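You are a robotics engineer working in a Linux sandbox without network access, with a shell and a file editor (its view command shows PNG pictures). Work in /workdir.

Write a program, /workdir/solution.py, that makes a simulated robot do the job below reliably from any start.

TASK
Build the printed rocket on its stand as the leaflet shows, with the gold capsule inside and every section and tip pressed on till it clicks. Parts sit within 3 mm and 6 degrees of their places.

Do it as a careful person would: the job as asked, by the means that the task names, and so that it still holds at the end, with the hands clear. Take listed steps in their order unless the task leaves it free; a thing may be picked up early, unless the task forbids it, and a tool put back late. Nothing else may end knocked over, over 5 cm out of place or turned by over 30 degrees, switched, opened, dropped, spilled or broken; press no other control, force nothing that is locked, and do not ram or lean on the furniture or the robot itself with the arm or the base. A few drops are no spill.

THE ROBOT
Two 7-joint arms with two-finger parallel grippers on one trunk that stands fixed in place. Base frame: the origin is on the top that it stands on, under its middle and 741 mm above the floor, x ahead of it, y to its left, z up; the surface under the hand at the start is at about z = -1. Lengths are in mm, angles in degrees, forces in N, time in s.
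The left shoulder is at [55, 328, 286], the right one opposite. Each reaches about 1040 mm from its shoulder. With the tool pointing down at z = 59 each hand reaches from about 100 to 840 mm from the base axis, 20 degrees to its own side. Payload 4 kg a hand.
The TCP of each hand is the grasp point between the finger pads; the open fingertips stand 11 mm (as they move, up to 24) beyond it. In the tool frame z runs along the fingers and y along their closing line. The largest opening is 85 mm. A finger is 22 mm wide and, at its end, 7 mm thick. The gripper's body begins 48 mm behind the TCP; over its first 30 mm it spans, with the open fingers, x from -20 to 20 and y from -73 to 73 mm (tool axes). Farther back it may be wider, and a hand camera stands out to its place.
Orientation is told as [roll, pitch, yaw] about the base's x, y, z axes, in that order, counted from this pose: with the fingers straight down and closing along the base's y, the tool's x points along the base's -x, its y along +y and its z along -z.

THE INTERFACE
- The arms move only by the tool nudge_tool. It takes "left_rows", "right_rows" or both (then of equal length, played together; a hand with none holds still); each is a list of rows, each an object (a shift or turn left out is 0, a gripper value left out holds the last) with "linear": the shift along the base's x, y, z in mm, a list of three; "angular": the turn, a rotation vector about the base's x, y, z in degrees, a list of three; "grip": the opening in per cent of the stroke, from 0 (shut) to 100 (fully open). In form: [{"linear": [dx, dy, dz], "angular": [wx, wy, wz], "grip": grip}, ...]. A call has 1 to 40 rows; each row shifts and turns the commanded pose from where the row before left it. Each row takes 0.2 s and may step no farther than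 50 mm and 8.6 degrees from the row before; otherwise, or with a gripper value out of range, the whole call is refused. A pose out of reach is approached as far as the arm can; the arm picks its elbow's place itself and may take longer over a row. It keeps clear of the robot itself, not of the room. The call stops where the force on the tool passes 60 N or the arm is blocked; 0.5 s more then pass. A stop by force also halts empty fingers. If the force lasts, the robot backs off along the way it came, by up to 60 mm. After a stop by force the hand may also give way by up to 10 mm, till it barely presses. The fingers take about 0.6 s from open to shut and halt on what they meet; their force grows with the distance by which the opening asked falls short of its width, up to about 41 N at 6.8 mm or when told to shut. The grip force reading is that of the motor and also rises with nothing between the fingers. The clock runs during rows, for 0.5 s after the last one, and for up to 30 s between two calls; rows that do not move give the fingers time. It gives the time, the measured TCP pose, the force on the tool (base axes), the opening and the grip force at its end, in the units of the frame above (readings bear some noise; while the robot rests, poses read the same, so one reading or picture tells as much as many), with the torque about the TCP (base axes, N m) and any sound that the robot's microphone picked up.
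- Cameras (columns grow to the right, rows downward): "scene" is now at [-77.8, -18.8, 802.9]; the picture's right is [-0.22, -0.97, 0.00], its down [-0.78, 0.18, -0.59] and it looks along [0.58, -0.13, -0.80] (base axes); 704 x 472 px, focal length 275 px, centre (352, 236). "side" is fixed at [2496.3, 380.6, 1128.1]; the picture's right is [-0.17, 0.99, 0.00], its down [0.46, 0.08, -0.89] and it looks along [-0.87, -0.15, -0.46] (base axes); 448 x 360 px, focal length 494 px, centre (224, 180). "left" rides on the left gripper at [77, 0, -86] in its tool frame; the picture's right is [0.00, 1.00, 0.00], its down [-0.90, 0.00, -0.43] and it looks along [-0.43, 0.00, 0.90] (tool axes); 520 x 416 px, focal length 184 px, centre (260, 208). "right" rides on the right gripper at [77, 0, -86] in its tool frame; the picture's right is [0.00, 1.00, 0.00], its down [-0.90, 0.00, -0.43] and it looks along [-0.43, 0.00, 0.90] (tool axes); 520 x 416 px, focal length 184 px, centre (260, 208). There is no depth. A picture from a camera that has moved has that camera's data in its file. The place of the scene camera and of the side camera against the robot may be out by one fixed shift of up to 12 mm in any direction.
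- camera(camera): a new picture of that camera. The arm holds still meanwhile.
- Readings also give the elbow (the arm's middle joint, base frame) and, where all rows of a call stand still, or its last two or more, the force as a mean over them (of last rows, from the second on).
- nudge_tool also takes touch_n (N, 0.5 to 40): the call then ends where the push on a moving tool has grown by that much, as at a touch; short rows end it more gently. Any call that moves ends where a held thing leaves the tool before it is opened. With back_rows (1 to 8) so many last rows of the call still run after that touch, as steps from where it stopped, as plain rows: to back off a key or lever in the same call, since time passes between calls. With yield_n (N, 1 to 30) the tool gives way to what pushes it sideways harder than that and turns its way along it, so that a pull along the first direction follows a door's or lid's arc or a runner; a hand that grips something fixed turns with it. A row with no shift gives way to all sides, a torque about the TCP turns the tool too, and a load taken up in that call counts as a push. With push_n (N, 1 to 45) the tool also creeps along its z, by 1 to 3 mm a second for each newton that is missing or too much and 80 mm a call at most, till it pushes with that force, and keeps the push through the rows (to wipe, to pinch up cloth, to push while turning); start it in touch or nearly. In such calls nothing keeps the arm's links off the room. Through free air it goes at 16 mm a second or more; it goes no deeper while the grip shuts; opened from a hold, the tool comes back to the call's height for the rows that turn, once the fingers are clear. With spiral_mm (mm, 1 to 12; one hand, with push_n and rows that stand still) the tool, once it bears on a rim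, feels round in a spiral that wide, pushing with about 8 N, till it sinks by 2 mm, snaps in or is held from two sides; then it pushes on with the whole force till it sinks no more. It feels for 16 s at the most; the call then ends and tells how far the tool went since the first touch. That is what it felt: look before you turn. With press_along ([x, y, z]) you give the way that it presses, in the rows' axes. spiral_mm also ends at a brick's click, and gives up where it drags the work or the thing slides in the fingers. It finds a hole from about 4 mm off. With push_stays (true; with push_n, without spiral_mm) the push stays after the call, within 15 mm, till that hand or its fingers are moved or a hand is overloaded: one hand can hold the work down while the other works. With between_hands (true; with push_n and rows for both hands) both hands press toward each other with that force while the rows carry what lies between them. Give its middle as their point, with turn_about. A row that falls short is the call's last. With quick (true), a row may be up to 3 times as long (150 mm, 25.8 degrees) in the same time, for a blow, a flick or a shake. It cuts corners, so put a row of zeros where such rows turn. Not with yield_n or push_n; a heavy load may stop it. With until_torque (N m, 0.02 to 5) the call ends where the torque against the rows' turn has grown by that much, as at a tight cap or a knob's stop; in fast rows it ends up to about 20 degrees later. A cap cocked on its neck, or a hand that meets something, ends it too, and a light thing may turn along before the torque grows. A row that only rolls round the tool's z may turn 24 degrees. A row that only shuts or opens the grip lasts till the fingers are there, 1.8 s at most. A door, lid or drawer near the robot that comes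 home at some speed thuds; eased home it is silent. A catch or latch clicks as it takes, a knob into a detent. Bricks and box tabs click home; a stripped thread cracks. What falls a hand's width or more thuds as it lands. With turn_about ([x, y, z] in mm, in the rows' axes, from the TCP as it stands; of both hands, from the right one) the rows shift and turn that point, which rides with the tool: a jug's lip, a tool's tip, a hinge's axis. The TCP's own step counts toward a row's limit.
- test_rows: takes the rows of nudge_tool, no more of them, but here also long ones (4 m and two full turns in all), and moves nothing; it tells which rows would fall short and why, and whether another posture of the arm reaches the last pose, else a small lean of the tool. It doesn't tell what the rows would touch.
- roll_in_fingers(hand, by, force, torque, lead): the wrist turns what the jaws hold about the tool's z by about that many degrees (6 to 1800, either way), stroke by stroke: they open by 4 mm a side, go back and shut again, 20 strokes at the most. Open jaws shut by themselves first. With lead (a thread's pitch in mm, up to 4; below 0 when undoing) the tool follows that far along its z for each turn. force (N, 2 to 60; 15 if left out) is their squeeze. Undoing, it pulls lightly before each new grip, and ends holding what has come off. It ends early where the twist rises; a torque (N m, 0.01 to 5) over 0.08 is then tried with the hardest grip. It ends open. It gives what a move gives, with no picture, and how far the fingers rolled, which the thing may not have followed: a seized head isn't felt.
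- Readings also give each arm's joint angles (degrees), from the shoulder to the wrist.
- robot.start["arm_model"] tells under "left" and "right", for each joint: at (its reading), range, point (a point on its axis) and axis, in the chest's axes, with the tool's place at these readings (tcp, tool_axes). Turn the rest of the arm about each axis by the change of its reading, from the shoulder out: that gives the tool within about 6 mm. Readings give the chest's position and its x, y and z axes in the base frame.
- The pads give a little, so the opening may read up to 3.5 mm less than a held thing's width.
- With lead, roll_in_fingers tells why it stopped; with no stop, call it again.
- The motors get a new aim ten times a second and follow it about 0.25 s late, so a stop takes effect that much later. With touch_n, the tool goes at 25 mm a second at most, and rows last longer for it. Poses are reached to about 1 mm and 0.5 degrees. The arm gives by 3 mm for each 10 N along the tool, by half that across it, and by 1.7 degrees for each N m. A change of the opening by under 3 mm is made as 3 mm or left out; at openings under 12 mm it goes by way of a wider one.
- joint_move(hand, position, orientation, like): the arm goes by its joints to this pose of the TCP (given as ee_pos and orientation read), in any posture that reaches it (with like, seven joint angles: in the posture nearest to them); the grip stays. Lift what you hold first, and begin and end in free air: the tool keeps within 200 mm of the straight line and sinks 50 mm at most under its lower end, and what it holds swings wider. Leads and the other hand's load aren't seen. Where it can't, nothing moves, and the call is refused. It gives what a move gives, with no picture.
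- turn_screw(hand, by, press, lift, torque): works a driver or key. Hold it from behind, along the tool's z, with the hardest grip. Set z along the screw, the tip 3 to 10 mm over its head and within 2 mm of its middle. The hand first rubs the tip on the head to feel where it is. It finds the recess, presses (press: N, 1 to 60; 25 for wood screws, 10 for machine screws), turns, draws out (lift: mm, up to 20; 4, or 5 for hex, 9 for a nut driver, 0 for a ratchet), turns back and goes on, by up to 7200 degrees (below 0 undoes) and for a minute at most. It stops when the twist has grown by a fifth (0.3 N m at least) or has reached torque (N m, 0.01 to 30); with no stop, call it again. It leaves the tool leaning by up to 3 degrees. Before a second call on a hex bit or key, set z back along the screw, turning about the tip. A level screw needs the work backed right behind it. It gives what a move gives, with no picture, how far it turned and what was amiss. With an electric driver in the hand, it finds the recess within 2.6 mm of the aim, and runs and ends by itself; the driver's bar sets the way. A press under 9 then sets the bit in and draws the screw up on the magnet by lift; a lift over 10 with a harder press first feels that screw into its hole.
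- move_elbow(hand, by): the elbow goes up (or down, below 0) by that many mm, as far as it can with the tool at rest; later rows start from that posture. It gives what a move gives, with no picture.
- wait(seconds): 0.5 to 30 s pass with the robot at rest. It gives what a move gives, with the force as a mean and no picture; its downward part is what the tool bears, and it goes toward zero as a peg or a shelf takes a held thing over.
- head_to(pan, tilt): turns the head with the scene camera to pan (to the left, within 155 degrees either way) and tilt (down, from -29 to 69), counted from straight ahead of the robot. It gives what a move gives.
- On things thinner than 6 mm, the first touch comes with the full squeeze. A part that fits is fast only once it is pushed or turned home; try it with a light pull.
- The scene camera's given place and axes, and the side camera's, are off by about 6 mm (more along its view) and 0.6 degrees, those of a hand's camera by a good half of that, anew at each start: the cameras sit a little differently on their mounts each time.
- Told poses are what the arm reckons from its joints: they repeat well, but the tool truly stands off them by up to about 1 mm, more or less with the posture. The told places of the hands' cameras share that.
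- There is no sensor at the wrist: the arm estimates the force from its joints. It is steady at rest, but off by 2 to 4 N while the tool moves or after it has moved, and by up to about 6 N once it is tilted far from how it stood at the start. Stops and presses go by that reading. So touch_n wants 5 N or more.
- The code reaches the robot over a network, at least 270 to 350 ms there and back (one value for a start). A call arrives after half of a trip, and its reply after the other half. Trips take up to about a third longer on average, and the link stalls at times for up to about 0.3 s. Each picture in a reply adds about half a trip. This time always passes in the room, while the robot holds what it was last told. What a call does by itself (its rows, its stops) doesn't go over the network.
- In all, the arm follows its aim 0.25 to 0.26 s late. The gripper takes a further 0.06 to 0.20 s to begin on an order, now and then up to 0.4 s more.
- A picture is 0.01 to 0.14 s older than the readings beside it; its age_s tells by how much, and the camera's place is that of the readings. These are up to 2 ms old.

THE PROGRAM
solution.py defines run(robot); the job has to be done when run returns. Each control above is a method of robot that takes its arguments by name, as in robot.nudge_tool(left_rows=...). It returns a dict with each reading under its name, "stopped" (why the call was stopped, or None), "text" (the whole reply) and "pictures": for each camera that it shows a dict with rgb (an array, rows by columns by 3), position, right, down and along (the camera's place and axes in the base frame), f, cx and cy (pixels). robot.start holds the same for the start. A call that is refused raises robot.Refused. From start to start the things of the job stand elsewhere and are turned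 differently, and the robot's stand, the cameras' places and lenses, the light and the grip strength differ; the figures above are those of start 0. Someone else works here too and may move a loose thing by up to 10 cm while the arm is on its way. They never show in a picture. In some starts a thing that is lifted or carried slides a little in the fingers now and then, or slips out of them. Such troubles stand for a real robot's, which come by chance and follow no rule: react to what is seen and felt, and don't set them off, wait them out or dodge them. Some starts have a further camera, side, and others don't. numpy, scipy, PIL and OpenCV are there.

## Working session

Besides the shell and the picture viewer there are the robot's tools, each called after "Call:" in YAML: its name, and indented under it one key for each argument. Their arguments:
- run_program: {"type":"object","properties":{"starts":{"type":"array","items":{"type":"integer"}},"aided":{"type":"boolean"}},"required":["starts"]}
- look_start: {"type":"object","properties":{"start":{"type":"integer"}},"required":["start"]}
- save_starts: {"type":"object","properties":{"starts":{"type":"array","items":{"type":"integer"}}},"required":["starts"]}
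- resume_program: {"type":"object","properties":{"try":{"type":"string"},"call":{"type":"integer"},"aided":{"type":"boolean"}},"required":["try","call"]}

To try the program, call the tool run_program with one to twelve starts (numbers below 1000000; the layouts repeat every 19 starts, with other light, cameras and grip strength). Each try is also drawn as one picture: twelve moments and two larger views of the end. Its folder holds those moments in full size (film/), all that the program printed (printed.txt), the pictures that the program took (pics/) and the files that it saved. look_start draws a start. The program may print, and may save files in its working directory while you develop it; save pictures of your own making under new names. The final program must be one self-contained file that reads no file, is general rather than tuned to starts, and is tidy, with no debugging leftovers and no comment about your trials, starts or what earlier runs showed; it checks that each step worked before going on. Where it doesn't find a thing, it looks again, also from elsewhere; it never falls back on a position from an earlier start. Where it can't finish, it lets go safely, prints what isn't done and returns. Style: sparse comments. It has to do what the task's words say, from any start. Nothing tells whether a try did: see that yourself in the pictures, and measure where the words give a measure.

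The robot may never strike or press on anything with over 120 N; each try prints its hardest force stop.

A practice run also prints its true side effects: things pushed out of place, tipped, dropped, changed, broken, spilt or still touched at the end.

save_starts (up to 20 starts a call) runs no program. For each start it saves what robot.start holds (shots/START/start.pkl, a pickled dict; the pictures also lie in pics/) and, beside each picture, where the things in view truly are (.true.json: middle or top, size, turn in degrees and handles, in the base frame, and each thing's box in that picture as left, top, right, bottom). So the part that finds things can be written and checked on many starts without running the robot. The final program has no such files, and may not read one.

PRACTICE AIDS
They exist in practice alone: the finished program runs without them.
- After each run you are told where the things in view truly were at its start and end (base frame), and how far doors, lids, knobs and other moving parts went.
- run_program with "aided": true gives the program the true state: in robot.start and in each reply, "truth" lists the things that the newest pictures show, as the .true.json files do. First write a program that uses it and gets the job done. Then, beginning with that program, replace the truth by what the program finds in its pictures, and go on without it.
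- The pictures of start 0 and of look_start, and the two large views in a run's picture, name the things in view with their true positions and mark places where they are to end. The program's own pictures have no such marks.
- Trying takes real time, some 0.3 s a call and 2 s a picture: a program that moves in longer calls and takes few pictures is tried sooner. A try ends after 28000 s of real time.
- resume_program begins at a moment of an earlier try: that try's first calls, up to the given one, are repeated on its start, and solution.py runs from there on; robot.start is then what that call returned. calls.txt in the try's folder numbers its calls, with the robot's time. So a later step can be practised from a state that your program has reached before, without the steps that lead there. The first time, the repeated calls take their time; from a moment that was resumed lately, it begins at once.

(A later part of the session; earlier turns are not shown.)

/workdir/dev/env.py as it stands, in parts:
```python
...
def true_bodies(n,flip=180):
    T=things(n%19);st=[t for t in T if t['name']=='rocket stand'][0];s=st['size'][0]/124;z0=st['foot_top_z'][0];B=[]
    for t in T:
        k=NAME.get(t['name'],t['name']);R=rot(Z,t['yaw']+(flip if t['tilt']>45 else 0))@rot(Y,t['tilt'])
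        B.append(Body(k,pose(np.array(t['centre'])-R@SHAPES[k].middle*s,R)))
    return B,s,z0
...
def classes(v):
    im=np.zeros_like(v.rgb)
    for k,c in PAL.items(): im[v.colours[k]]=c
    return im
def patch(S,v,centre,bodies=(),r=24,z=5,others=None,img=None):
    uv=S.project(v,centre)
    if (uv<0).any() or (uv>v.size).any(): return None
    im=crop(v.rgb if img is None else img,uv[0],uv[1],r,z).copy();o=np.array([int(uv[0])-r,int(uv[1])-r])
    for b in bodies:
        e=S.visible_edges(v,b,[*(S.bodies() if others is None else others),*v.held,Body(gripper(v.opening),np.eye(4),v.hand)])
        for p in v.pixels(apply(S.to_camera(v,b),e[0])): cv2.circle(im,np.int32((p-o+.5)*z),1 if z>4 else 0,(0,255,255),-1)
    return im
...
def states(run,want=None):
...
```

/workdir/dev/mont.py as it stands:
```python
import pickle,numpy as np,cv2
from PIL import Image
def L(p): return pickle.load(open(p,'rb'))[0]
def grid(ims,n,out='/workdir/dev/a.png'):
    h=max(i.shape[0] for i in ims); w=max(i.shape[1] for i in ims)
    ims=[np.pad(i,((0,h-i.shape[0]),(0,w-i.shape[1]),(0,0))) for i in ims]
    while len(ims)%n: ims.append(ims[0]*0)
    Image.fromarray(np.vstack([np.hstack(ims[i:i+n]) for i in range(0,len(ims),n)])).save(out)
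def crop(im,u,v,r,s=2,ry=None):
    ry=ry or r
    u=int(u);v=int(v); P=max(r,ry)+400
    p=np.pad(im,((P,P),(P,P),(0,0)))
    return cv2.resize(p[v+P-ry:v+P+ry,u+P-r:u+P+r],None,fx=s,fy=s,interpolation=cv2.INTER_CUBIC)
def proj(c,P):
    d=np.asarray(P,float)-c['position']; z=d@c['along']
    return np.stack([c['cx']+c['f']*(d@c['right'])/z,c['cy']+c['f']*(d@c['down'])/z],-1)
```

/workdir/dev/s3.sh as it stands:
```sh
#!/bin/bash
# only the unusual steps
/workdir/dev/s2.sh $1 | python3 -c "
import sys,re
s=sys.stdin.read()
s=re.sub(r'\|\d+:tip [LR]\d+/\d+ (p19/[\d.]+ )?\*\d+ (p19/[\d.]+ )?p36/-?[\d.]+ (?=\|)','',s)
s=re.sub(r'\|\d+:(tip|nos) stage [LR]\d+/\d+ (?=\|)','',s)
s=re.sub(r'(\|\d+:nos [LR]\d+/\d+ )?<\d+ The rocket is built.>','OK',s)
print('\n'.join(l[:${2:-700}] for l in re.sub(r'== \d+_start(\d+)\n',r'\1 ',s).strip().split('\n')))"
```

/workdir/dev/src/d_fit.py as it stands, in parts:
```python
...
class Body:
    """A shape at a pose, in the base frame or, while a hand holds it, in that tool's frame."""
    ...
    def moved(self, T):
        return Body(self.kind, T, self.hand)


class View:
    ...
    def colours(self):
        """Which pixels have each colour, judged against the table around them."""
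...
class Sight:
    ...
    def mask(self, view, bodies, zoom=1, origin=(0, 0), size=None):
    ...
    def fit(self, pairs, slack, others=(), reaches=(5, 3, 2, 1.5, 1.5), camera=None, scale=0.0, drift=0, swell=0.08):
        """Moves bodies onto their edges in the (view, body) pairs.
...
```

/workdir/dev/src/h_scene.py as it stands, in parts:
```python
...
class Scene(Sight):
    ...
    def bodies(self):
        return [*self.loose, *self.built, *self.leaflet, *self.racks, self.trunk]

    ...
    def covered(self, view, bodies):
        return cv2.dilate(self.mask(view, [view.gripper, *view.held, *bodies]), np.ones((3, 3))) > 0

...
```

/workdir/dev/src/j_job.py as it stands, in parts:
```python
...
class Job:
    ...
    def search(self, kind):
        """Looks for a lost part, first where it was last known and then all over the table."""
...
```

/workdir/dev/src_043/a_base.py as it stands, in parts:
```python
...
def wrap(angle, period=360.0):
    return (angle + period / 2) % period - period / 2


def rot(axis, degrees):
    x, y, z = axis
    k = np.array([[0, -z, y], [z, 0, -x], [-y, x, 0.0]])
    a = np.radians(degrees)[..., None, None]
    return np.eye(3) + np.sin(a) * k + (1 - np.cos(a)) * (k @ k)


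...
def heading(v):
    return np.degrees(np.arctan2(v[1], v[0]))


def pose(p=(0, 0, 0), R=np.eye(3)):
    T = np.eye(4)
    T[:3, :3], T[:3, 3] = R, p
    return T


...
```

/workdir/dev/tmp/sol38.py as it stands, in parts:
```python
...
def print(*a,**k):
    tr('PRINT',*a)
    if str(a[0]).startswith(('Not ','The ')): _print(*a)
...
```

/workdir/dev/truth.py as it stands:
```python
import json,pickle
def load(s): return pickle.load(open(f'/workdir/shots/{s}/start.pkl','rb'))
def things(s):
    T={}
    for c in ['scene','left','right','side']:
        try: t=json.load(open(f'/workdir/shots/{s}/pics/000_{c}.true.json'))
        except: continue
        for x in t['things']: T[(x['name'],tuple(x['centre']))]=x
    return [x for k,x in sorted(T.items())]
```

```bash
cd /workdir/dev; ./s3.sh 044 1500; head -c 3000 ../runs/044_start54/trace.txt; cat env.py; cat sv3.py
```

```text
49 |452:nos L35/60 REPLAN OK
50 |35:tai R23/23 REPLAN |42:tai search L53/52 match83:0.39 OK
51 OK
52 |28:tai R15/15 match40:0.43 |157:boo R7/7 v [-0.1  0.1  0.4] 0.49 |307:tan R0/0 p20/0.3 v [-0.2 -0.1  1.5] 0.54 press *24 p44/1.6 |394:cab R0/0 *thud3 <404 cabin: slipped> |406:cab search R0/0 REPLAN |422:cab R0/0 p20/-0.1 v [0.2 0.2 1.6] 0.47 press *33 p44/0.8 OK
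53 |31:tai <54 tail: the tail is not where it seemed to be> |55:tai search L8/7 |97:fin L23/22 p12/-0.1 |159:fin R15/15 p12/0.0 |212:col R8/8 p20/0.1 v [-0.4  0.   1.7] 0.54 press *23 p44/1.1 |294:tip R59/55 *thud1 <306 tip: slipped> |308:tip search R56/60 *15 p19/4.9 p36/0.0 OK
54 |33:tai R15/15 p12/-0.1 p12/-0.1 p12/0.0 p12/0.0 <112 tail: the tail does not go in> |120:tai R15/15 p12/-0.1 p12/-0.1 p12/-0.1 <192 tail: the tail does not go in> SLID |203:tai R15/15 <213 tail: slipped> |215:tai search stage R27/30 |244:tai R43/52 <270 tail: the tail is not on its seat> |271:tai search search <443 tail: the tail is not where it seemed to be> |444:tai search <471 tail: the tail is not where it seemed to be> |472:tai search <486 tail: no free way for the right arm> |487:tai <494 tail: no free way for the right arm> |495:tai |561:fin L0/0 <576 T [-0.3 -1.6  4.7] tilt 0/4 fin> <578 T [-0.9 -1.9  5.1] tilt 0/3 fin> p12/1.7 |653:boo L23/22 v [-0.5 -0.2 -3.1] 0.51 |816:ban L23/22 <826 T [0.6 3.  0.7] tilt 0/0 band> p16/6.0 |922:nos stage R32/13 REPLAN |961:nos R32/60 REPLAN |964:nos L60/60 <998 T [ 4.5  2.6 -1.7] tilt 2/4 nose cone> <1000 T [ 4.2  2.1 -1. ] tilt 0/5 nose cone> <R booster [ 0.2  0.2 -2.2] 0.6 seen 269 score 0.62> <R tip [-0.5  0.4 -8.3] 0.1 seen 113 score 0.65> <1038 Not sure: the tip seems 8.3 mm and 0 degrees off its place.> <R tip [ 1.1  0.2 -0.3] 0.4 seen 93 score 0.26> OK
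55 |29:tai R0/0 match40:0.42 match42:0.41 |132:col R8/7 p20/0.1 v [0.  0.2 0.7] 0.51 press *30 p44/1.4 |427:nos stage R38/36 SLID |445:nos R32/60 REPLAN OK
56 |216:tip R56/60 SLID p19/3.0 *20 p36/2.5 OK
57 |458:nos L32/60 p20/0.0 press *34 p44/-2.1 OK
58 |175:boo stage R53/52 |223:boo stage R30/30 |486:nos L40/53 <R tail [-0.7 -0.6  1.9] 1.4 seen 364 score 0.70> OK
[21] calibrate 
[33]  survey -> scale 0.991 floor -8.5
   stand [ 252.5 -253.5   -8.5] yaw -14.0 tilt 0.0 q0.36
   nose [ 164.3 -355.5   13.5] yaw 62.3 tilt 92.0 q0.79
   fin [327.8 124.8  -4.4] yaw -66.6 tilt 0.0 q0.71
   fin [290.5 108.2  -4.4] yaw -66.2 tilt 0.0 q0.79
   fin [253.5  91.4  -4.4] yaw -66.2 tilt 0.0 q0.79
   fin [216.2  75.1  -4.5] yaw -66.1 tilt 0.0 q0.78
   tank [ 383.2 -281.8   -8.4] yaw -0.0 tilt 0.0 q0.70
   booster [ 451.1 -357.6   -8.5] yaw -0.0 tilt 0.0 q0.75
   booster [ 331.1 -498.7   -8.5] yaw 0.0 tilt 0.0 q0.75
   tip [397.1 -62.    6.5] yaw 8.2 tilt 114.0 q0.71
   tip [420.3 133.7   6.5] yaw 162.3 tilt 114.0 q0.65
   band [ 340.8 -395.6   -8.5] yaw -0.0 tilt 0.0 q0.64
   capsule [234.8 -56.5  -8.6] yaw -0.0 tilt 0.0 q0.84
   collar [374.2 197.5  -8.5] yaw 0.0 tilt 0.0 q0.69
   tail [318.6 -43.9  -8.6] yaw 78.6 tilt 0.0 q0.72
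   cabin [ 433.6 -178.5   -8.5] yaw 0.0 tilt 0.0 q0.68 cpu 29
[33] add =========== tail
[33] pick tail [318.6 -43.9  -8.6] yaw 78.6 tilt 0.0 q0.72 right cost 32 lean 15/15 w 43.6
[36]  confirm -> True tail [318.7 -43.3  -8.6] yaw 78.7 tilt 0.0 q0.66
[38]  confirm -> True tail [319.  -43.2  -8.6] yaw 78.8 tilt 0.0 q0.70
[39]  lower -> short -0.3 off [-0.5  0.3] at [320.7 -41.4  42.3] F [ 0.5  0.8 -0.2] op 55.9 t 117  
[41]  check_held -> False [11.  -0.5 50. ] ax [-14.8   0.2 -55.4] score 0.63/0.63
[42]  pick -> True at [321.2 -42.1 130.7] F [0.  0.3 0.4] op 43.7 t 122  
[44]  check_held -> False [10.9 -0.5 50. ] ax [-14.7   0.2 -55.4] score 0.69/0.69
[44]  sight_rocket -> 0.53 drift [ 0.1 -0.1  0. ] stand [ 252.2 -253.3] -14.2 own [-0.  0.] -0.0
[46]  check_held -> False [10.8 -0.6 49.9] ax [-14.6   0.3 -55.4] score 0.83/0.83
[46]  sight_rocket -> 0.61 drift [-0.  -0.   0.1] stand [ 252.2 -253.1] -14.2 own [0. 0.] -0.0
[48]  lower -> short 1.5 off [0.2 0.5] at [ 254.6 -251.7   75.6] F [0.8 1.3 2.4] op 43.7 t 132  
[50]  lower -> short 13.9 off [0.3 0.6] at [ 254.7 -251.6   75.6] F [-0.3  0.4  0.6] op 43.7 t 135  stopped in row 3 (right hand): the force on the to
[55]  push -> 12 sunk -0.1 off [-0.2  0. ] at [ 254.5 -251.6   75.7] F [0.  0.2 0.9] op 43.7 t 143  
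[57]  check_held -> False [10.9 -0.6 49.9] ax [-14.7   0.2 -55.4] score 0.82/0.82
[57]  sight_rocket -> 0.59 drift [0.  0.  0.1] stand [ 252.2 -253.1] -14.2 own [0. 0.] -0.0
[58] TRUTH held err [-0.2  0.9  1.4] tilt 0/0 tail section
[60]  lower -> short 1.5 off [0.1 0.5] at [ 254.5 -251.8   75.7] F [0.7 2.  3.5] op 43.7 t 151  
[62]  lower -> short 13.7 off [0.3 0.5] at [ 254.7 -251.8   75.5] F [1.5 0.7 0.2] op 43.7 t 154  stopped in row 3 (right hand): the force on the to
[67]  push -> 12 sunk -0.1 off [-0.1 -0.2] at [ 254.6 -252.    75.6] F [1.  2.9 0.8] op 43.7 t 162  
[69]  check_held -> False [10.9 -0.6 49.9] ax [-14.7   0.2 -55.4] score 0.82/0.82
[69]  sight_rocket -> 0.61 drift [ 0.  0. -0.] stand [ 252.  -253.2] -14.2 own [-0. -0.] -0.0
[72]  lower -> short 2.0 off [ 0.5 -0.1] at [ 253.7 -252.2   76.2] F [ 1.  -0.4  1.1] op 43.7 t import glob
for _f in sorted(glob.glob('/workdir/dev/src/*.py'))+['/workdir/dev/rec.py']: exec(compile(open(_f).read(),_f,'exec'))
from mont import grid,crop
from truth import load,things
NAME={'rocket stand':'stand','tail section':'tail','booster tip':'tip','tank section':'tank','cabin section':'cabin','nose cone':'nose'}
def true_bodies(n,flip=180):
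    T=things(n%19);st=[t for t in T if t['name']=='rocket stand'][0];s=st['size'][0]/124;z0=st['foot_top_z'][0];B=[]
    for t in T:
        k=NAME.get(t['name'],t['name']);R=rot(Z,t['yaw']+(flip if t['tilt']>45 else 0))@rot(Y,t['tilt'])
        B.append(Body(k,pose(np.array(t['centre'])-R@SHAPES[k].middle*s,R)))
    return B,s,z0
def show(b): return f'{b.kind} {b.p} yaw {heading(b.T[:3,0]):.1f} tilt {angle_between(b.axis,Z):.1f} score {b.score:.2f}'
class Stub:
    def __init__(s,start): s.start=start
def log_views(path):
    L=read_log(path);rig=Rig(Stub(_unpack(L[0][2])));V=[rig.view(h,rig.last['pictures'][h]) for h in HANDS]
    for e in L[1:]:
        if isinstance(e[2],str): continue
        if e[0]=='camera': V.append(rig.view(e[1]['camera'],_unpack(e[2])['pictures'][e[1]['camera']]));V[-1].n=e[3]
        else: rig.last=e[2]
    return rig,V
PAL={'wood':(190,170,140),'white':(255,255,255),'dark':(60,60,90),'red':(255,0,0),'gold':(150,110,0),'orange':(255,120,0),'yellow':(255,255,0),'green':(0,200,0),'blue':(0,0,255)}
def classes(v):
    im=np.zeros_like(v.rgb)
    for k,c in PAL.items(): im[v.colours[k]]=c
    return im
def patch(S,v,centre,bodies=(),r=24,z=5,others=None,img=None):
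    uv=S.project(v,centre)
    if (uv<0).any() or (uv>v.size).any(): return None
    im=crop(v.rgb if img is None else img,uv[0],uv[1],r,z).copy();o=np.array([int(uv[0])-r,int(uv[1])-r])
    for b in bodies:
        e=S.visible_edges(v,b,[*(S.bodies() if others is None else others),*v.held,Body(gripper(v.opening),np.eye(4),v.hand)])
        for p in v.pixels(apply(S.to_camera(v,b),e[0])): cv2.circle(im,np.int32((p-o+.5)*z),1 if z>4 else 0,(0,255,255),-1)
    return im
def compare(S,found,B,s):
    out=[]
    for b in found:
        t=min((t for t in B if t.kind==b.kind),key=lambda t:norm(apply(t.T,t.shape.middle*s)-S.middle(b)));d=norm(apply(t.T,t.shape.middle*s)-S.middle(b))
        a=abs(angle_between(b.axis,Z)-angle_between(t.axis,Z));per={'stand':180,'tail':90,'fin':360}.get(b.kind)
        if per: a=max(a,abs(wrap(heading(b.T[:3,0])-heading(t.T[:3,0]),per)))
        b.bad=d>4 or a>8;t.hit=getattr(t,'hit',0) or d<15
        out.append('%s %.2f'%(b.kind[:3],b.quality)+(' !!%.0fmm/%.0f'%(d,a) if b.bad else ''))
    return ' '.join(out)+' MISSING '*any(not getattr(t,'hit',0) for t in B)+' '.join(t.kind for t in B if not getattr(t,'hit',0))
def states(run,want=None):
    run=sorted(glob.glob(f'/workdir/runs/{run}*'))[0];ST={e[0]:e for e in read_log(run+'/states.pkl')}
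    with open(run+'/log.pkl','rb') as f:
        e0=pickle.load(f);rig=Rig(Stub(_unpack(e0[2])));S0=Scene({},[a.shoulder for a in rig.arms.values()])
        while True:
            try: e=pickle.load(f)
            except EOFError: return
            if e[3] not in ST or (want and not want(ST[e[3]])): continue
            n,mounts,scale,floor,G,leaf,racks,hand,tool,drift,op=ST[e[3]]
            S=__import__('copy').copy(S0);S.mounts,S.scale,S.floor=mounts,scale,floor
            for g in G: setattr(S,g,[Body(*b) for b in G[g]])
            S.leaflet=[Body(LEAFLET,T) for T in leaf];S.racks=[Body(RACK,T) for T in racks]
            v=View(hand,_unpack(e[2])['pictures'][hand],tool,op,rig.gains[hand]);v.drift=drift;v.held=S.held;v.truth=e[2].get('truth');yield n,S,v
# stand finding on logged pictures
exec(open('env.py').read())
import sys,re
for run in sorted(r for a in sys.argv[1:] for r in glob.glob(f'/workdir/runs/{a}*')):
    n0=int(re.search(r'\[(\d+)\] (calibrate|PRINT)',open(run+'/trace.txt').read())[1]);V=[];st=int(run.split('start')[-1])
    for n,S,v in states(run.split('/')[-1]):
        if n>n0: break
        if not V: S0=S
        v.drift=np.zeros(3);V.append(v)
    S=S0;S.scale,S.floor=1.0,-4.0;B,s,z0=true_bodies(st);t=[b for b in B if b.kind=='stand'][0]
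    S.find_leaflet(V)
    try: S.find_stand(V);b=S.built[0];print('%d:%.2f/%.0f/%.0f/%.0f'%(st,b.quality,norm(b.p-t.p),abs(wrap(heading(b.T[:3,0])-heading(t.T[:3,0]),180)),100*abs(S.scale-s)),end=' ',flush=True)
    except Failed: print(st,'FAILED',end=' ')
```

View /workdir/runs/044_start54/film.png

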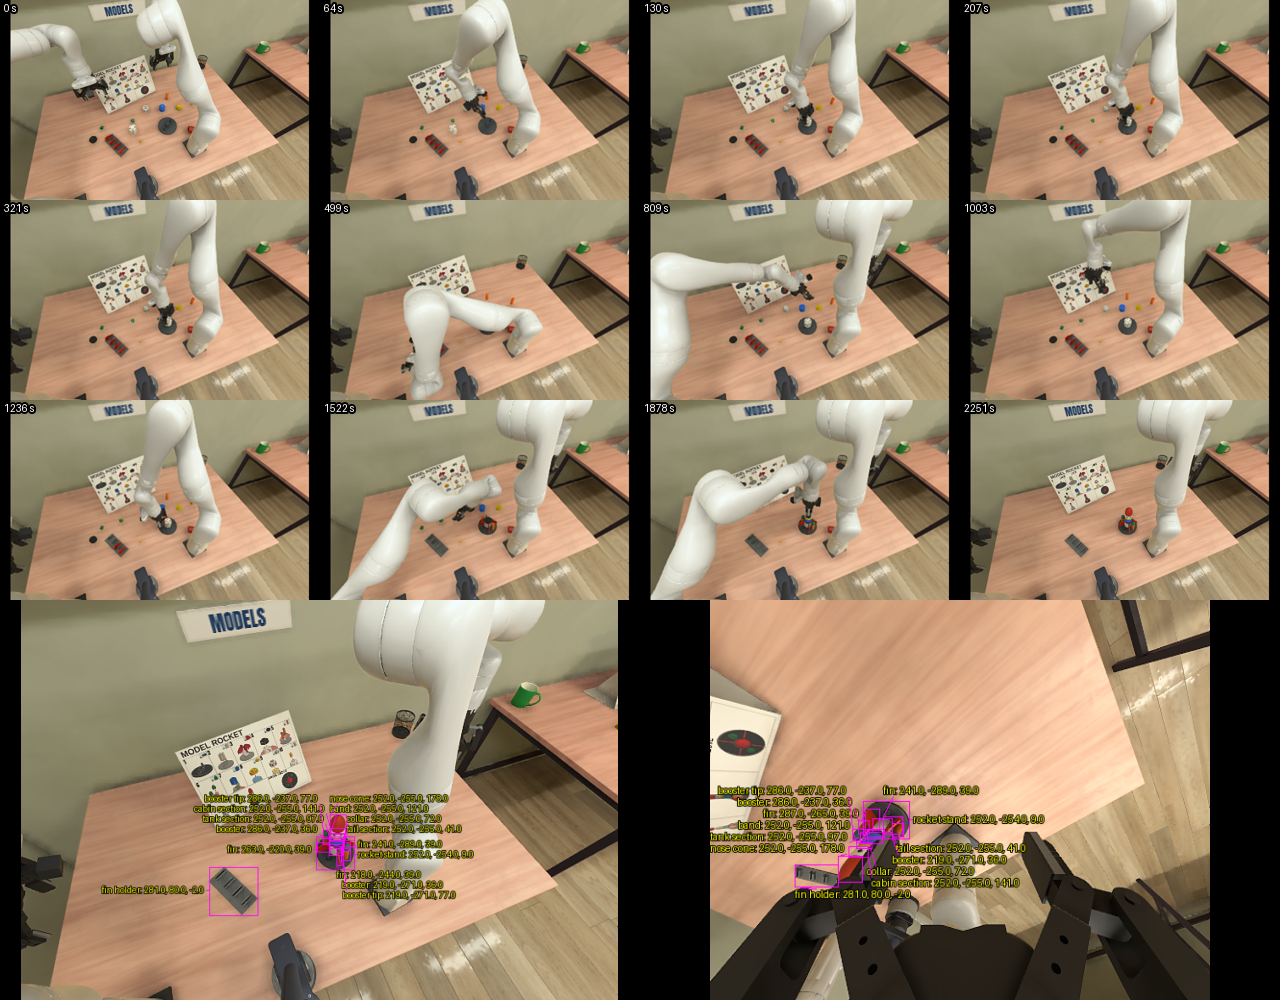

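```bash
cd /workdir/dev; cat > hd.py <<'EOF'
# heading profile of the stand in the calibration views
exec(open('env.py').read())
import sys,re
ims=[]
for run in sorted(r for a in sys.argv[1:] for r in glob.glob(f'/workdir/runs/{a}*')):
    tr=open(run+'/trace.txt').read()
    m=re.search(r'\[(\d+)\]  survey ->',tr)
    if not m: continue
    n1=int(m[1]);V=[];st=int(run.split('start')[-1])
    for n,S,v in states(run.split('/')[-1]):
        if n>n1: break
        V.append(v)
    B,s,z0=true_bodies(st);t=[b for b in B if b.kind=='stand'][0]
    near=V[-3:];stand=S.built[0];others=[b for b in S.bodies() if b is not stand]
    out=[]
    for a in range(0,180,15):
        b=stand.moved(pose(stand.p,t.T[:3,:3]@rot(Z,a)))
        S.fit([(v,b) for v in near],{b:[1,1,0.2,0,0,8]},others,(3,2,1.5))
        out.append((b.score,wrap(heading(b.T[:3,0])-heading(t.T[:3,0]),180)))
    good=max([o for o in out if abs(o[1])<3],default=(0,0));bad=max(o for o in out if abs(o[1])>=3)
    print(st,'est %.1f'%wrap(heading(stand.T[:3,0])-heading(t.T[:3,0]),180),'true %.2f (%.1f) other %.2f (%.0f) min %.2f'%(*good,*bad,min(out)[0]),flush=True)
    if len(sys.argv)==2 and 'start' in sys.argv[1]:
        ims=[patch(S,v,stand.p+15*Z,[],r=70,z=3) for v in V];grid([i for i in ims if i is not None],4)
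EOF
python3 hd.py 044_start54
```

```text
54 est -86.0 true 0.65 (-0.1) other 0.50 (13) min 0.44
```

View /workdir/dev/a.png

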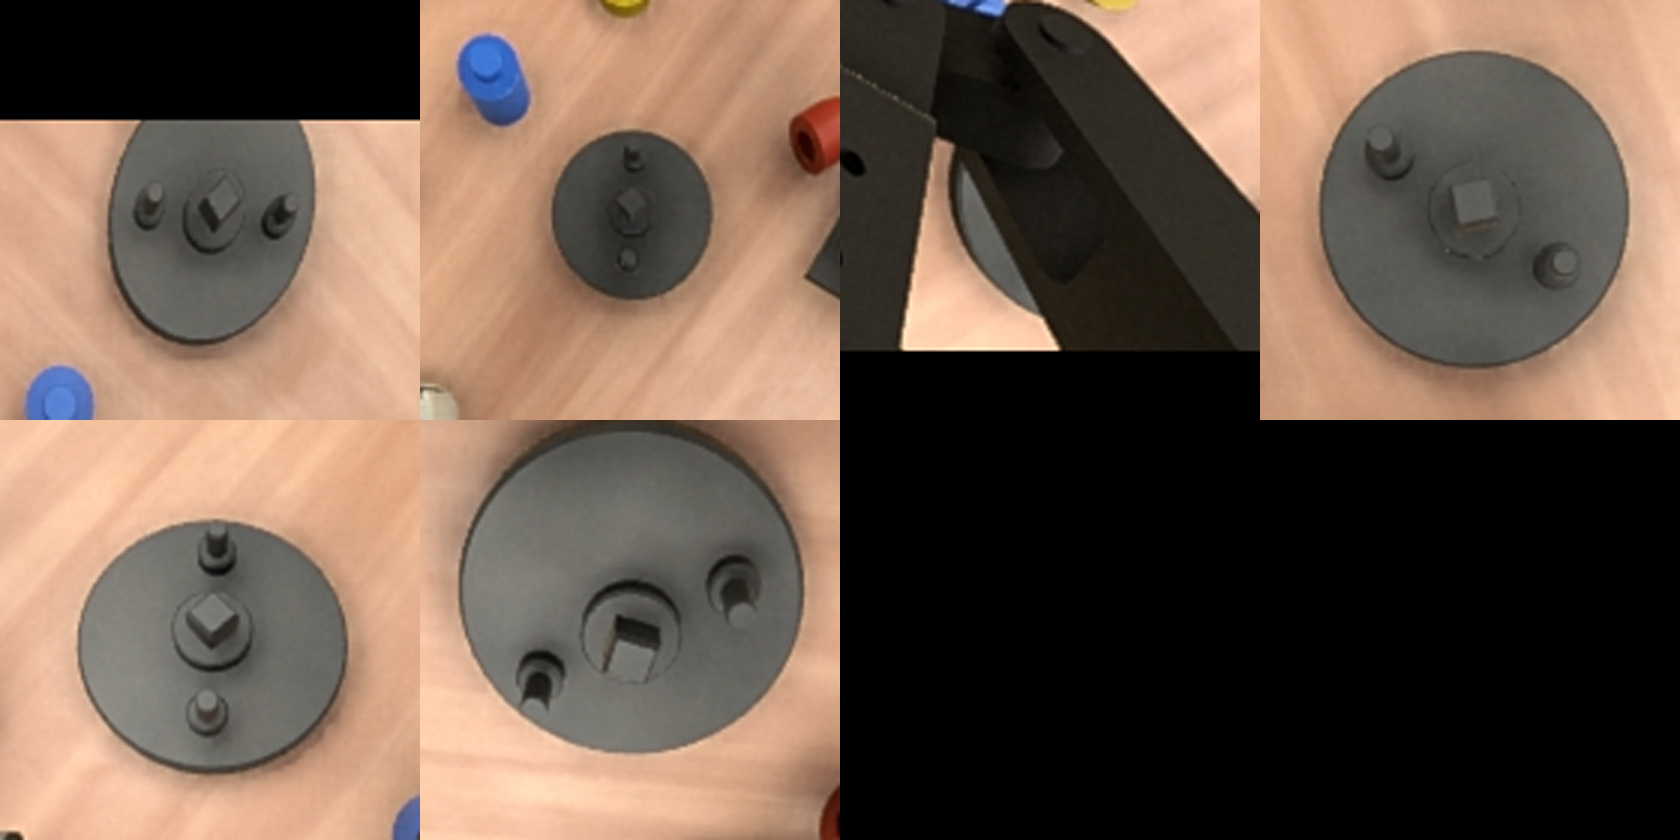

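```bash
cd /workdir/dev; export OMP_NUM_THREADS=1; ls ../runs/*/states.pkl | sed 's/.*runs.//; s/_.*//' | sort | uniq -c | tr '\n' ' '; (python3 hd.py 044 043 041 > o1.txt 2>&1 &  python3 hd.py 040 039 038 037 036 > o2.txt 2>&1; wait); cat o1.txt o2.txt
```

```text
      1 011       3 017       1 018       4 021       4 022       4 032       6 033       6 034       6 035       3 036       3 037       4 038       4 039       8 040       8 041       8 043      10 044 33 est -0.0 true 0.61 (-0.0) other 0.48 (90) min 0.44
41 est -0.5 true 0.64 (-0.4) other 0.51 (-89) min 0.46
43 est 0.2 true 0.54 (0.2) other 0.44 (89) min 0.40
44 est 0.4 true 0.55 (0.5) other 0.45 (90) min 0.41
45 est 0.4 true 0.60 (0.5) other 0.49 (-90) min 0.45
46 est 0.0 true 0.39 (0.2) other 0.36 (-90) min 0.34
47 est 0.1 true 0.51 (0.3) other 0.42 (-13) min 0.39
48 est 0.2 true 0.64 (0.1) other 0.49 (90) min 0.44
1000 est 0.3 true 0.65 (0.3) other 0.50 (15) min 0.45
1001 est 0.5 true 0.75 (0.5) other 0.55 (-90) min 0.48
1003 est 0.3 true 0.68 (0.3) other 0.51 (-14) min 0.47
1004 est 0.1 true 0.66 (0.0) other 0.51 (-13) min 0.45
1009 est -0.3 true 0.72 (-0.3) other 0.54 (14) min 0.49
1012 est 0.2 true 0.61 (0.1) other 0.49 (90) min 0.44
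1014 est 0.4 true 0.63 (0.4) other 0.49 (-14) min 0.44
1016 est 0.1 true 0.65 (0.1) other 0.50 (-14) min 0.45
49 est -0.1 true 0.56 (-0.1) other 0.46 (-14) min 0.42
50 est 0.3 true 0.61 (0.4) other 0.48 (-89) min 0.43
51 est 0.3 true 0.75 (0.3) other 0.56 (-89) min 0.50
52 est -0.1 true 0.50 (-0.2) other 0.42 (14) min 0.39
53 est 0.2 true 0.55 (0.2) other 0.43 (-90) min 0.39
54 est -86.0 true 0.65 (-0.1) other 0.50 (13) min 0.44
55 est 0.1 true 0.48 (-0.0) other 0.42 (-13) min 0.38
56 est -0.1 true 0.49 (-0.1) other 0.41 (90) min 0.37
57 est -0.0 true 0.59 (0.1) other 0.45 (-14) min 0.41
58 est 0.5 true 0.65 (0.6) other 0.50 (-90) min 0.46
23 est 0.5 true 0.56 (0.5) other 0.44 (15) min 0.40
38 est -0.1 true 0.55 (-0.1) other 0.44 (13) min 0.40
42 est 0.5 true 0.59 (0.5) other 0.46 (14) min 0.42
20 est 0.6 true 0.47 (0.6) other 0.40 (15) min 0.37
25 est 0.5 true 0.58 (0.5) other 0.46 (15) min 0.42
42 est 0.5 true 0.59 (0.5) other 0.46 (15) min 0.41
26 est 0.4 true 0.40 (0.4) other 0.36 (14) min 0.34
27 est -0.0 true 0.59 (-0.0) other 0.48 (14) min 0.43
28 est 0.1 true 0.51 (0.2) other 0.42 (-14) min 0.39
29 est 0.2 true 0.66 (0.2) other 0.50 (15) min 0.45
28 est 0.1 true 0.57 (0.2) other 0.45 (14) min 0.40
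30 est -0.2 true 0.62 (-0.2) other 0.50 (-14) min 0.45
31 est 0.2 true 0.52 (0.2) other 0.42 (-14) min 0.39
32 est 0.5 true 0.68 (0.4) other 0.52 (90) min 0.46
19 est -0.1 true 0.62 (-0.1) other 0.47 (14) min 0.43
33 est 0.0 true 0.61 (-0.0) other 0.48 (90) min 0.44
34 est 0.2 true 0.62 (0.2) other 0.47 (90) min 0.42
35 est -0.1 true 0.73 (-0.1) other 0.54 (-14) min 0.48
36 est -0.1 true 0.60 (-0.2) other 0.46 (-16) min 0.42
37 est -0.2 true 0.63 (-0.3) other 0.49 (14) min 0.44
39 est 0.6 true 0.54 (0.6) other 0.43 (90) min 0.39
40 est -0.4 true 0.72 (-0.4) other 0.56 (-14) min 0.49
```

```bash
cd /workdir/dev; cat tg.sh; echo; echo == 54; ./tg.sh 044_start54 255 300 170; echo == 53; head -40 ../runs/044_start53/trace.txt | cut -c1-170; echo == 50; head -32 ../runs/044_start50/trace.txt | cut -c1-170 | grep -v '^   [fbn]'
```

```text
#!/bin/bash
# tg.sh RUN a b : trace lines
awk -v a=$2 -v b=$3 -F'[][]' '$1=="" && $2>=a && $2<=b' /workdir/runs/$1/trace.txt | sed -E 's/stopped in row/row/; s/ +/ /g' | cut -c1-${4:-150}

== 54
[255] pick -> True at [230.7 199.5 115.4] F [-0.2 0.3 -1.5] op 43.7 t 504 
[261] check_held -> False [28. -0.2 40.8] ax [-45.5 -0. -34.9] score 0.73/0.73
[261] sight_rocket -> 0.50 drift [-0.1 -0.1 0.7] stand [ 252.6 -253.1] -15.5 own [0. 0.] -0.0
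[263] check_held -> False [28. -0.3 40.8] ax [-45.4 -0.2 -35. ] score 0.75/0.75
[263] sight_rocket -> 0.54 drift [ 0. -0. 0.7] stand [ 252.5 -253.1] -16.4 own [0. 0.] -0.0
[265] lower -> short 1.2 off [0.3 0.1] at [ 267.6 -249.3 70.7] F [1.7 0.7 3.4] op 43.7 t 525 
[267] lower -> short 2.6 off [0.4 0.1] at [ 267.7 -249.3 59.8] F [2.5 0.8 0.7] op 43.7 t 528 row 7 (right hand): the force on the to
[270] sight_rocket -> 0.67 drift [0. 0.1 0.8] stand [ 252.5 -253.4] -16.8 own [ 0.1 -0. ] 0.1
[270] PRINT tail: the tail is not on its seat
[270] recover 
[271] add =========== tail
[271] search 
[282] inspect -> False 
[300] inspect -> False 
== 53
[20] calibrate 
[31]  survey -> scale 1.062 floor -8.9
   stand [243.7  83.3  -8.9] yaw 64.2 tilt 0.0 q0.54
   nose [400.    4.3  14.6] yaw -38.6 tilt 92.0 q0.64
   fin [299.3 320.8  -4.6] yaw -95.3 tilt 0.0 q0.77
   fin [335.9 317.3  -4.6] yaw -95.4 tilt 0.0 q0.53
   fin [372.7 313.8  -4.5] yaw -92.8 tilt 0.0 q0.50
   fin [409.6 309.6  -4.4] yaw -95.9 tilt 0.0 q0.47
   tank [ 131.4 -168.6   -9. ] yaw -0.0 tilt 0.0 q0.72
   booster [ 202.7 -129.3   -8.9] yaw -0.0 tilt 0.0 q0.77
   booster [ 429.3 -170.6   -8.9] yaw -0.0 tilt 0.0 q0.72
   tip [175.  399.1   7.2] yaw 137.5 tilt 114.0 q0.59
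   tip [405.3 380.    7.3] yaw -86.2 tilt 114.0 q0.43
   band [123.7 -56.9  -8.9] yaw -0.0 tilt 0.0 q0.66
   capsule [ 344.2 -118.4   -8.8] yaw -0.0 tilt 0.0 q0.74
   collar [289.  213.3  -9. ] yaw 0.0 tilt 0.0 q0.73
   tail [857.2 390.5  14.4] yaw -6.8 tilt 90.0 q0.52
   cabin [ 357.7 -217.5   -9. ] yaw -0.0 tilt 0.0 q0.58 cpu 76
[31] add =========== tail
[34] calibrate 
[54]  inspect -> False  cpu 5
[54] PRINT tail: the tail is not where it seemed to be
[54] recover 
[55] add =========== tail
[55] search 
[76]  inspect -> True tail [442.5 203.8  -8.4] yaw 14.0 tilt 0.0 q0.65 cpu 5
[76] pick tail [442.5 203.8  -8.4] yaw 14.0 tilt 0.0 q0.65 left cost 23 lean 8/7 w 46.7
[79]  confirm -> True tail [442.3 203.3  -8.3] yaw 15.0 tilt 0.0 q0.66
[81]  confirm -> True tail [442.3 203.6  -8.1] yaw 15.0 tilt 0.0 q0.70
[82]  lower -> short 0.2 off [ 0.1 -0.3] at [443.5 203.1  45.3] F [ 0.  -0.8  0.4] op 59.2 t 260  
[84]  check_held -> False [ 5.7  0.3 53.2] ax [ -7.3  -0.1 -56.8] score 0.67/0.67
[85]  pick -> True at [443.1 203.7 133.5] F [ 1.  -0.1 -1. ] op 46.8 t 266  
[87]  check_held -> False [ 5.9  0.2 53.2] ax [ -7.4  -0.  -56.8] score 0.74/0.74
[87]  sight_rocket -> 0.65 drift [-0.  -0.  -0.6] stand [243.9  83.3] 64.0 own [-0.  0.] -0.0
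[89]  check_held -> False [ 5.8 -0.3 53.5] ax [ -7.5   0.2 -56.8] score 0.66/0.66
[89]  sight_rocket -> 0.65 drift [ 0.  -0.  -0.7] stand [243.7  83.4] 64.1 own [-0. -0.] 0.0
[91]  lower -> short -0.3 off [ 0.3 -0.1] at [244.8  82.3  79.5] F [-0.6 -0.4  0. ] op 46.8 t 275  
[93]  lower -> short 2.3 off [-0.1  0.1] at [244.4  82.5  68.8] F [-0.9 -0.7  6.1] op 46.8 t 278  
[97]  sight_rocket -> 0.70 drift [-0.   0.  -1.1] stand [243.7  83.3] 64.4 own [-0.1  0. ] 0.1
[97]  verify -> [ 0.2 -0.3  0.7] 0.67
== 50
[22] calibrate 
[35]  survey -> scale 1.033 floor -2.3
   stand [ 384.5 -103.9   -2.3] yaw 80.3 tilt 0.0 q0.56
   tank [ 285.1 -273.6   -2.4] yaw 0.0 tilt 0.0 q0.79
   tip [308.3  79.8  13.3] yaw 72.9 tilt 114.0 q0.79
   tip [239.6  81.4  13.3] yaw 48.3 tilt 114.0 q0.64
   capsule [346.1  21.8  -2.3] yaw -0.0 tilt 0.0 q0.78
   collar [401.4  21.2  -2.4] yaw 0.0 tilt 0.0 q0.71
   tail [ 62.1 202.4  -2.3] yaw 8.0 tilt 0.0 q0.80
   cabin [ 445.3 -253.2   -2.4] yaw 0.0 tilt 0.0 q0.63 cpu 39
[35] add =========== tail
[35] pick tail [ 62.1 202.4  -2.3] yaw 8.0 tilt 0.0 q0.80 right cost 43 lean 23/23 w 45.4
[39]  confirm -> True tail [ 62.2 202.5  -2.4] yaw 8.1 tilt 0.0 q0.69
[41]  confirm -> False tail [ 62.2 202.5  -2.4] yaw 8.1 tilt 0.0 q0.69
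[42]  pick -> False at [ 63.4 198.7 108.1] F [-1.6 -0.1  0. ] op 57.4 t 135  
[42] add =========== tail
[42] search 
[51]  inspect -> True tail [ 35.6 246.5  -2.4] yaw 7.5 tilt 0.0 q0.74 cpu 5
[51] pick tail [ 35.6 246.5  -2.4] yaw 7.5 tilt 0.0 q0.74 left cost 183 lean 53/52 w 45.4
[54] calibrate 
[72]  confirm -> True tail [ 35.6 246.4  -2.4] yaw 7.5 tilt 0.0 q0.75
[74]  confirm -> True tail [ 36.2 246.4  -2.4] yaw 7.4 tilt 0.0 q0.68
[75]  lower -> short 0.4 off [0.  0.4] at [ 41.4 237.7  46.9] F [-3.  -1.   1.9] op 57.4 t 223  
[77]  check_held -> False [-32.4  -0.2  38.2] ax [ 45.5  -0.3 -34.9] score 0.67/0.67
```

```bash
cd /workdir/dev; export OMP_NUM_THREADS=1; (python3 sv3.py 044 043 041 > o1.txt 2>&1 &  python3 sv3.py 040 039 038 037 036 > o2.txt 2>&1; wait); cat o1.txt o2.txt; cat d5.py; cat ov.py
```

```text
33:0.57/1/0/0 41:0.63/1/1/0 43:0.50/2/3/1 44:0.55/2/1/0 45:0.65/1/2/0 46:0.43/2/1/1 47:0.50/1/3/0 48:0.57/0/0/0 1000:0.61/1/1/0 1001:0.74/1/1/0 1003:0.66/2/0/0 1004:0.59/2/1/0 1009:0.61/1/3/0 1012:0.54/1/3/0 1014:0.70/2/1/0 1016:0.64/1/3/0 49:0.60/3/1/0 50:0.56/1/0/0 51:0.77/1/1/0 52:0.46/2/0/0 53:0.54/9/0/0 54:0.36/4/73/0 55:0.48/2/0/0 56:0.57/2/0/0 57:0.64/4/1/1 58:0.70/2/0/0 23:0.60/3/1/1 38:0.59/2/1/0 42:0.64/1/0/0 20:0.53/1/1/0 25:0.58/3/1/0 42:0.64/1/1/0 26:0.42/1/2/0 27:0.63/1/0/0 28:0.53/1/3/0 29:0.59/1/1/0 28:0.54/1/1/0 30:0.68/1/0/0 31:0.50/1/1/0 32:0.71/2/1/0 19:0.64/0/1/0 33:0.58/1/0/0 34:0.59/10/0/0 35:0.66/2/0/0 36:0.64/1/0/0 37:0.70/2/0/0 39:0.53/1/0/0 40:0.70/2/1/0 # d5.py RUN x,y,z n1 n2 ... [RUN x,y,z n ...] [- r zoom]: crops round a world point
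__name__='x';exec(open('ov.py').read())
ims=[];a=sys.argv[1:];r,z=45,3
if '-' in a: i=a.index('-');r,z=[float(x) for x in a[i+1:]];a=a[:i]
G=[]
for x in a:
    if '_' in x: run=x
    elif ',' in x: G.append((run,np.array(eval(x),float),[]))
    else: G[-1][2].append(int(x))
for run,P,ns in G:
    N=[e[0] for e in read_log(glob.glob(f'/workdir/runs/{run}')[0]+'/states.pkl')];want={min(N,key=lambda m:abs(m-n)) for n in ns}
    for n,S,v in states(run,lambda e:e[0] in want):
        c=[*np.clip(S.project(v,P),0,v.size).round(),r,z];ims+=[overlay(S,v,c,[],str(n)),overlay(S,v,c)]
        if n==max(want): break
grid(ims[::2]+ims[1::2],len(ims)//2)
# ov.py RUN n1 n2 ... [- u v r zoom] : overlays
exec(open('/workdir/dev/env.py').read())
import sys
def state(run,n):
    run=sorted(glob.glob(f'/workdir/runs/{run}*'))[0]
    st=[e for e in read_log(run+'/states.pkl') if e[0]==n][-1]
    with open(run+'/log.pkl','rb') as f:
        e0=e=pickle.load(f)
        while e[3]!=n: e=pickle.load(f)
    _,mounts,scale,floor,G,leaf,racks,hand,tool,drift,op=st
    rig=Rig(Stub(_unpack(e0[2])));S=Scene(mounts,[a.shoulder for a in rig.arms.values()]);S.scale,S.floor=scale,floor
    for g in G: setattr(S,g,[Body(*b) for b in G[g]])
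    S.leaflet=[Body(LEAFLET,T) for T in leaf];S.racks=[Body(RACK,T) for T in racks]
    v=View(hand,_unpack(e[2])['pictures'][hand],tool,op,rig.gains[hand]);v.drift=drift;v.held=S.held
    return S,v
def overlay(S,v,c,bodies=None,label=''):
    z=c[3];im=crop(v.rgb,c[0],c[1],int(c[2]),z,int(c[4]) if len(c)>4 else None).copy();o=np.array([int(c[0])-c[2],int(c[1])-(c[4] if len(c)>4 else c[2])])
    for b in S.loose+S.built+S.held if bodies is None else bodies:
        e=S.visible_edges(v,b,[*S.bodies(),*v.held,Body(gripper(v.opening),np.eye(4),v.hand)])
        for p in v.pixels(apply(S.to_camera(v,b),e[0])): cv2.circle(im,np.int32((p-o+.5)*z),1 if z>3 else 0,(0,255,0) if b.hand else (0,255,255),-1)
    cv2.putText(im,label,(3,14),0,.5,(0,255,255),1);return im
if __name__=='__main__':
    a=sys.argv[2:];c=[260,208,260,1.2,208]
    if '-' in a: i=a.index('-');c=[float(x) for x in a[i+1:]];a=a[:i]
    ims=[overlay(*state(sys.argv[1],int(n)),c,label=n) for n in a];grid(ims,max(1,min(len(ims),1300//ims[0].shape[1])))
```

```bash
cd /workdir/dev; export OMP_NUM_THREADS=1; cat > e.py <<'EOF'
exec(open('env.py').read())
ims=[];cl=[]
for n,S,v in states('044_start54',lambda e:268<=e[0]<=283):
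    st=S.built[0];b=Body('tail',pose(st.p+22*S.scale*Z,rot(Z,-107)))
    for T in (b.T,pose(b.p,st.T[:3,:3])):
        c=b.moved(T);S.fit([(v,c)],{c:[.5,.5,2,0,0,2]},[x for x in S.bodies() if x.kind!='tail'],(3,2,1.5))
        shows=v.colours['white'][(S.mask(v,[c])>0)&~S.covered(v,[])]
        print(n,'%.2f'%c.score,'%.2f'%shows.mean(),end=' | ')
    print(v.gains,v.rgb[(S.mask(v,[c])>0)&~S.covered(v,[])].mean(0))
    ims.append(patch(S,v,b.p+30*Z,[],r=60,z=3));cl.append(patch(S,v,b.p+30*Z,[],r=60,z=3,img=classes(v)))
grid(ims+cl,len(ims))
EOF
python3 e.py
```

```text
270 0.77 0.18 | 270 0.77 0.18 | [1. 1. 1.] [135.6 122.4  98.1]
274 0.82 0.56 | 274 0.83 0.56 | [1. 1. 1.] [158.3 147.4 125.4]
277 0.84 0.83 | 277 0.84 0.83 | [1. 1. 1.] [193.6 185.9 166.6]
282 0.82 0.74 | 282 0.83 0.74 | [1. 1. 1.] [181.4 170.4 146.9]
```

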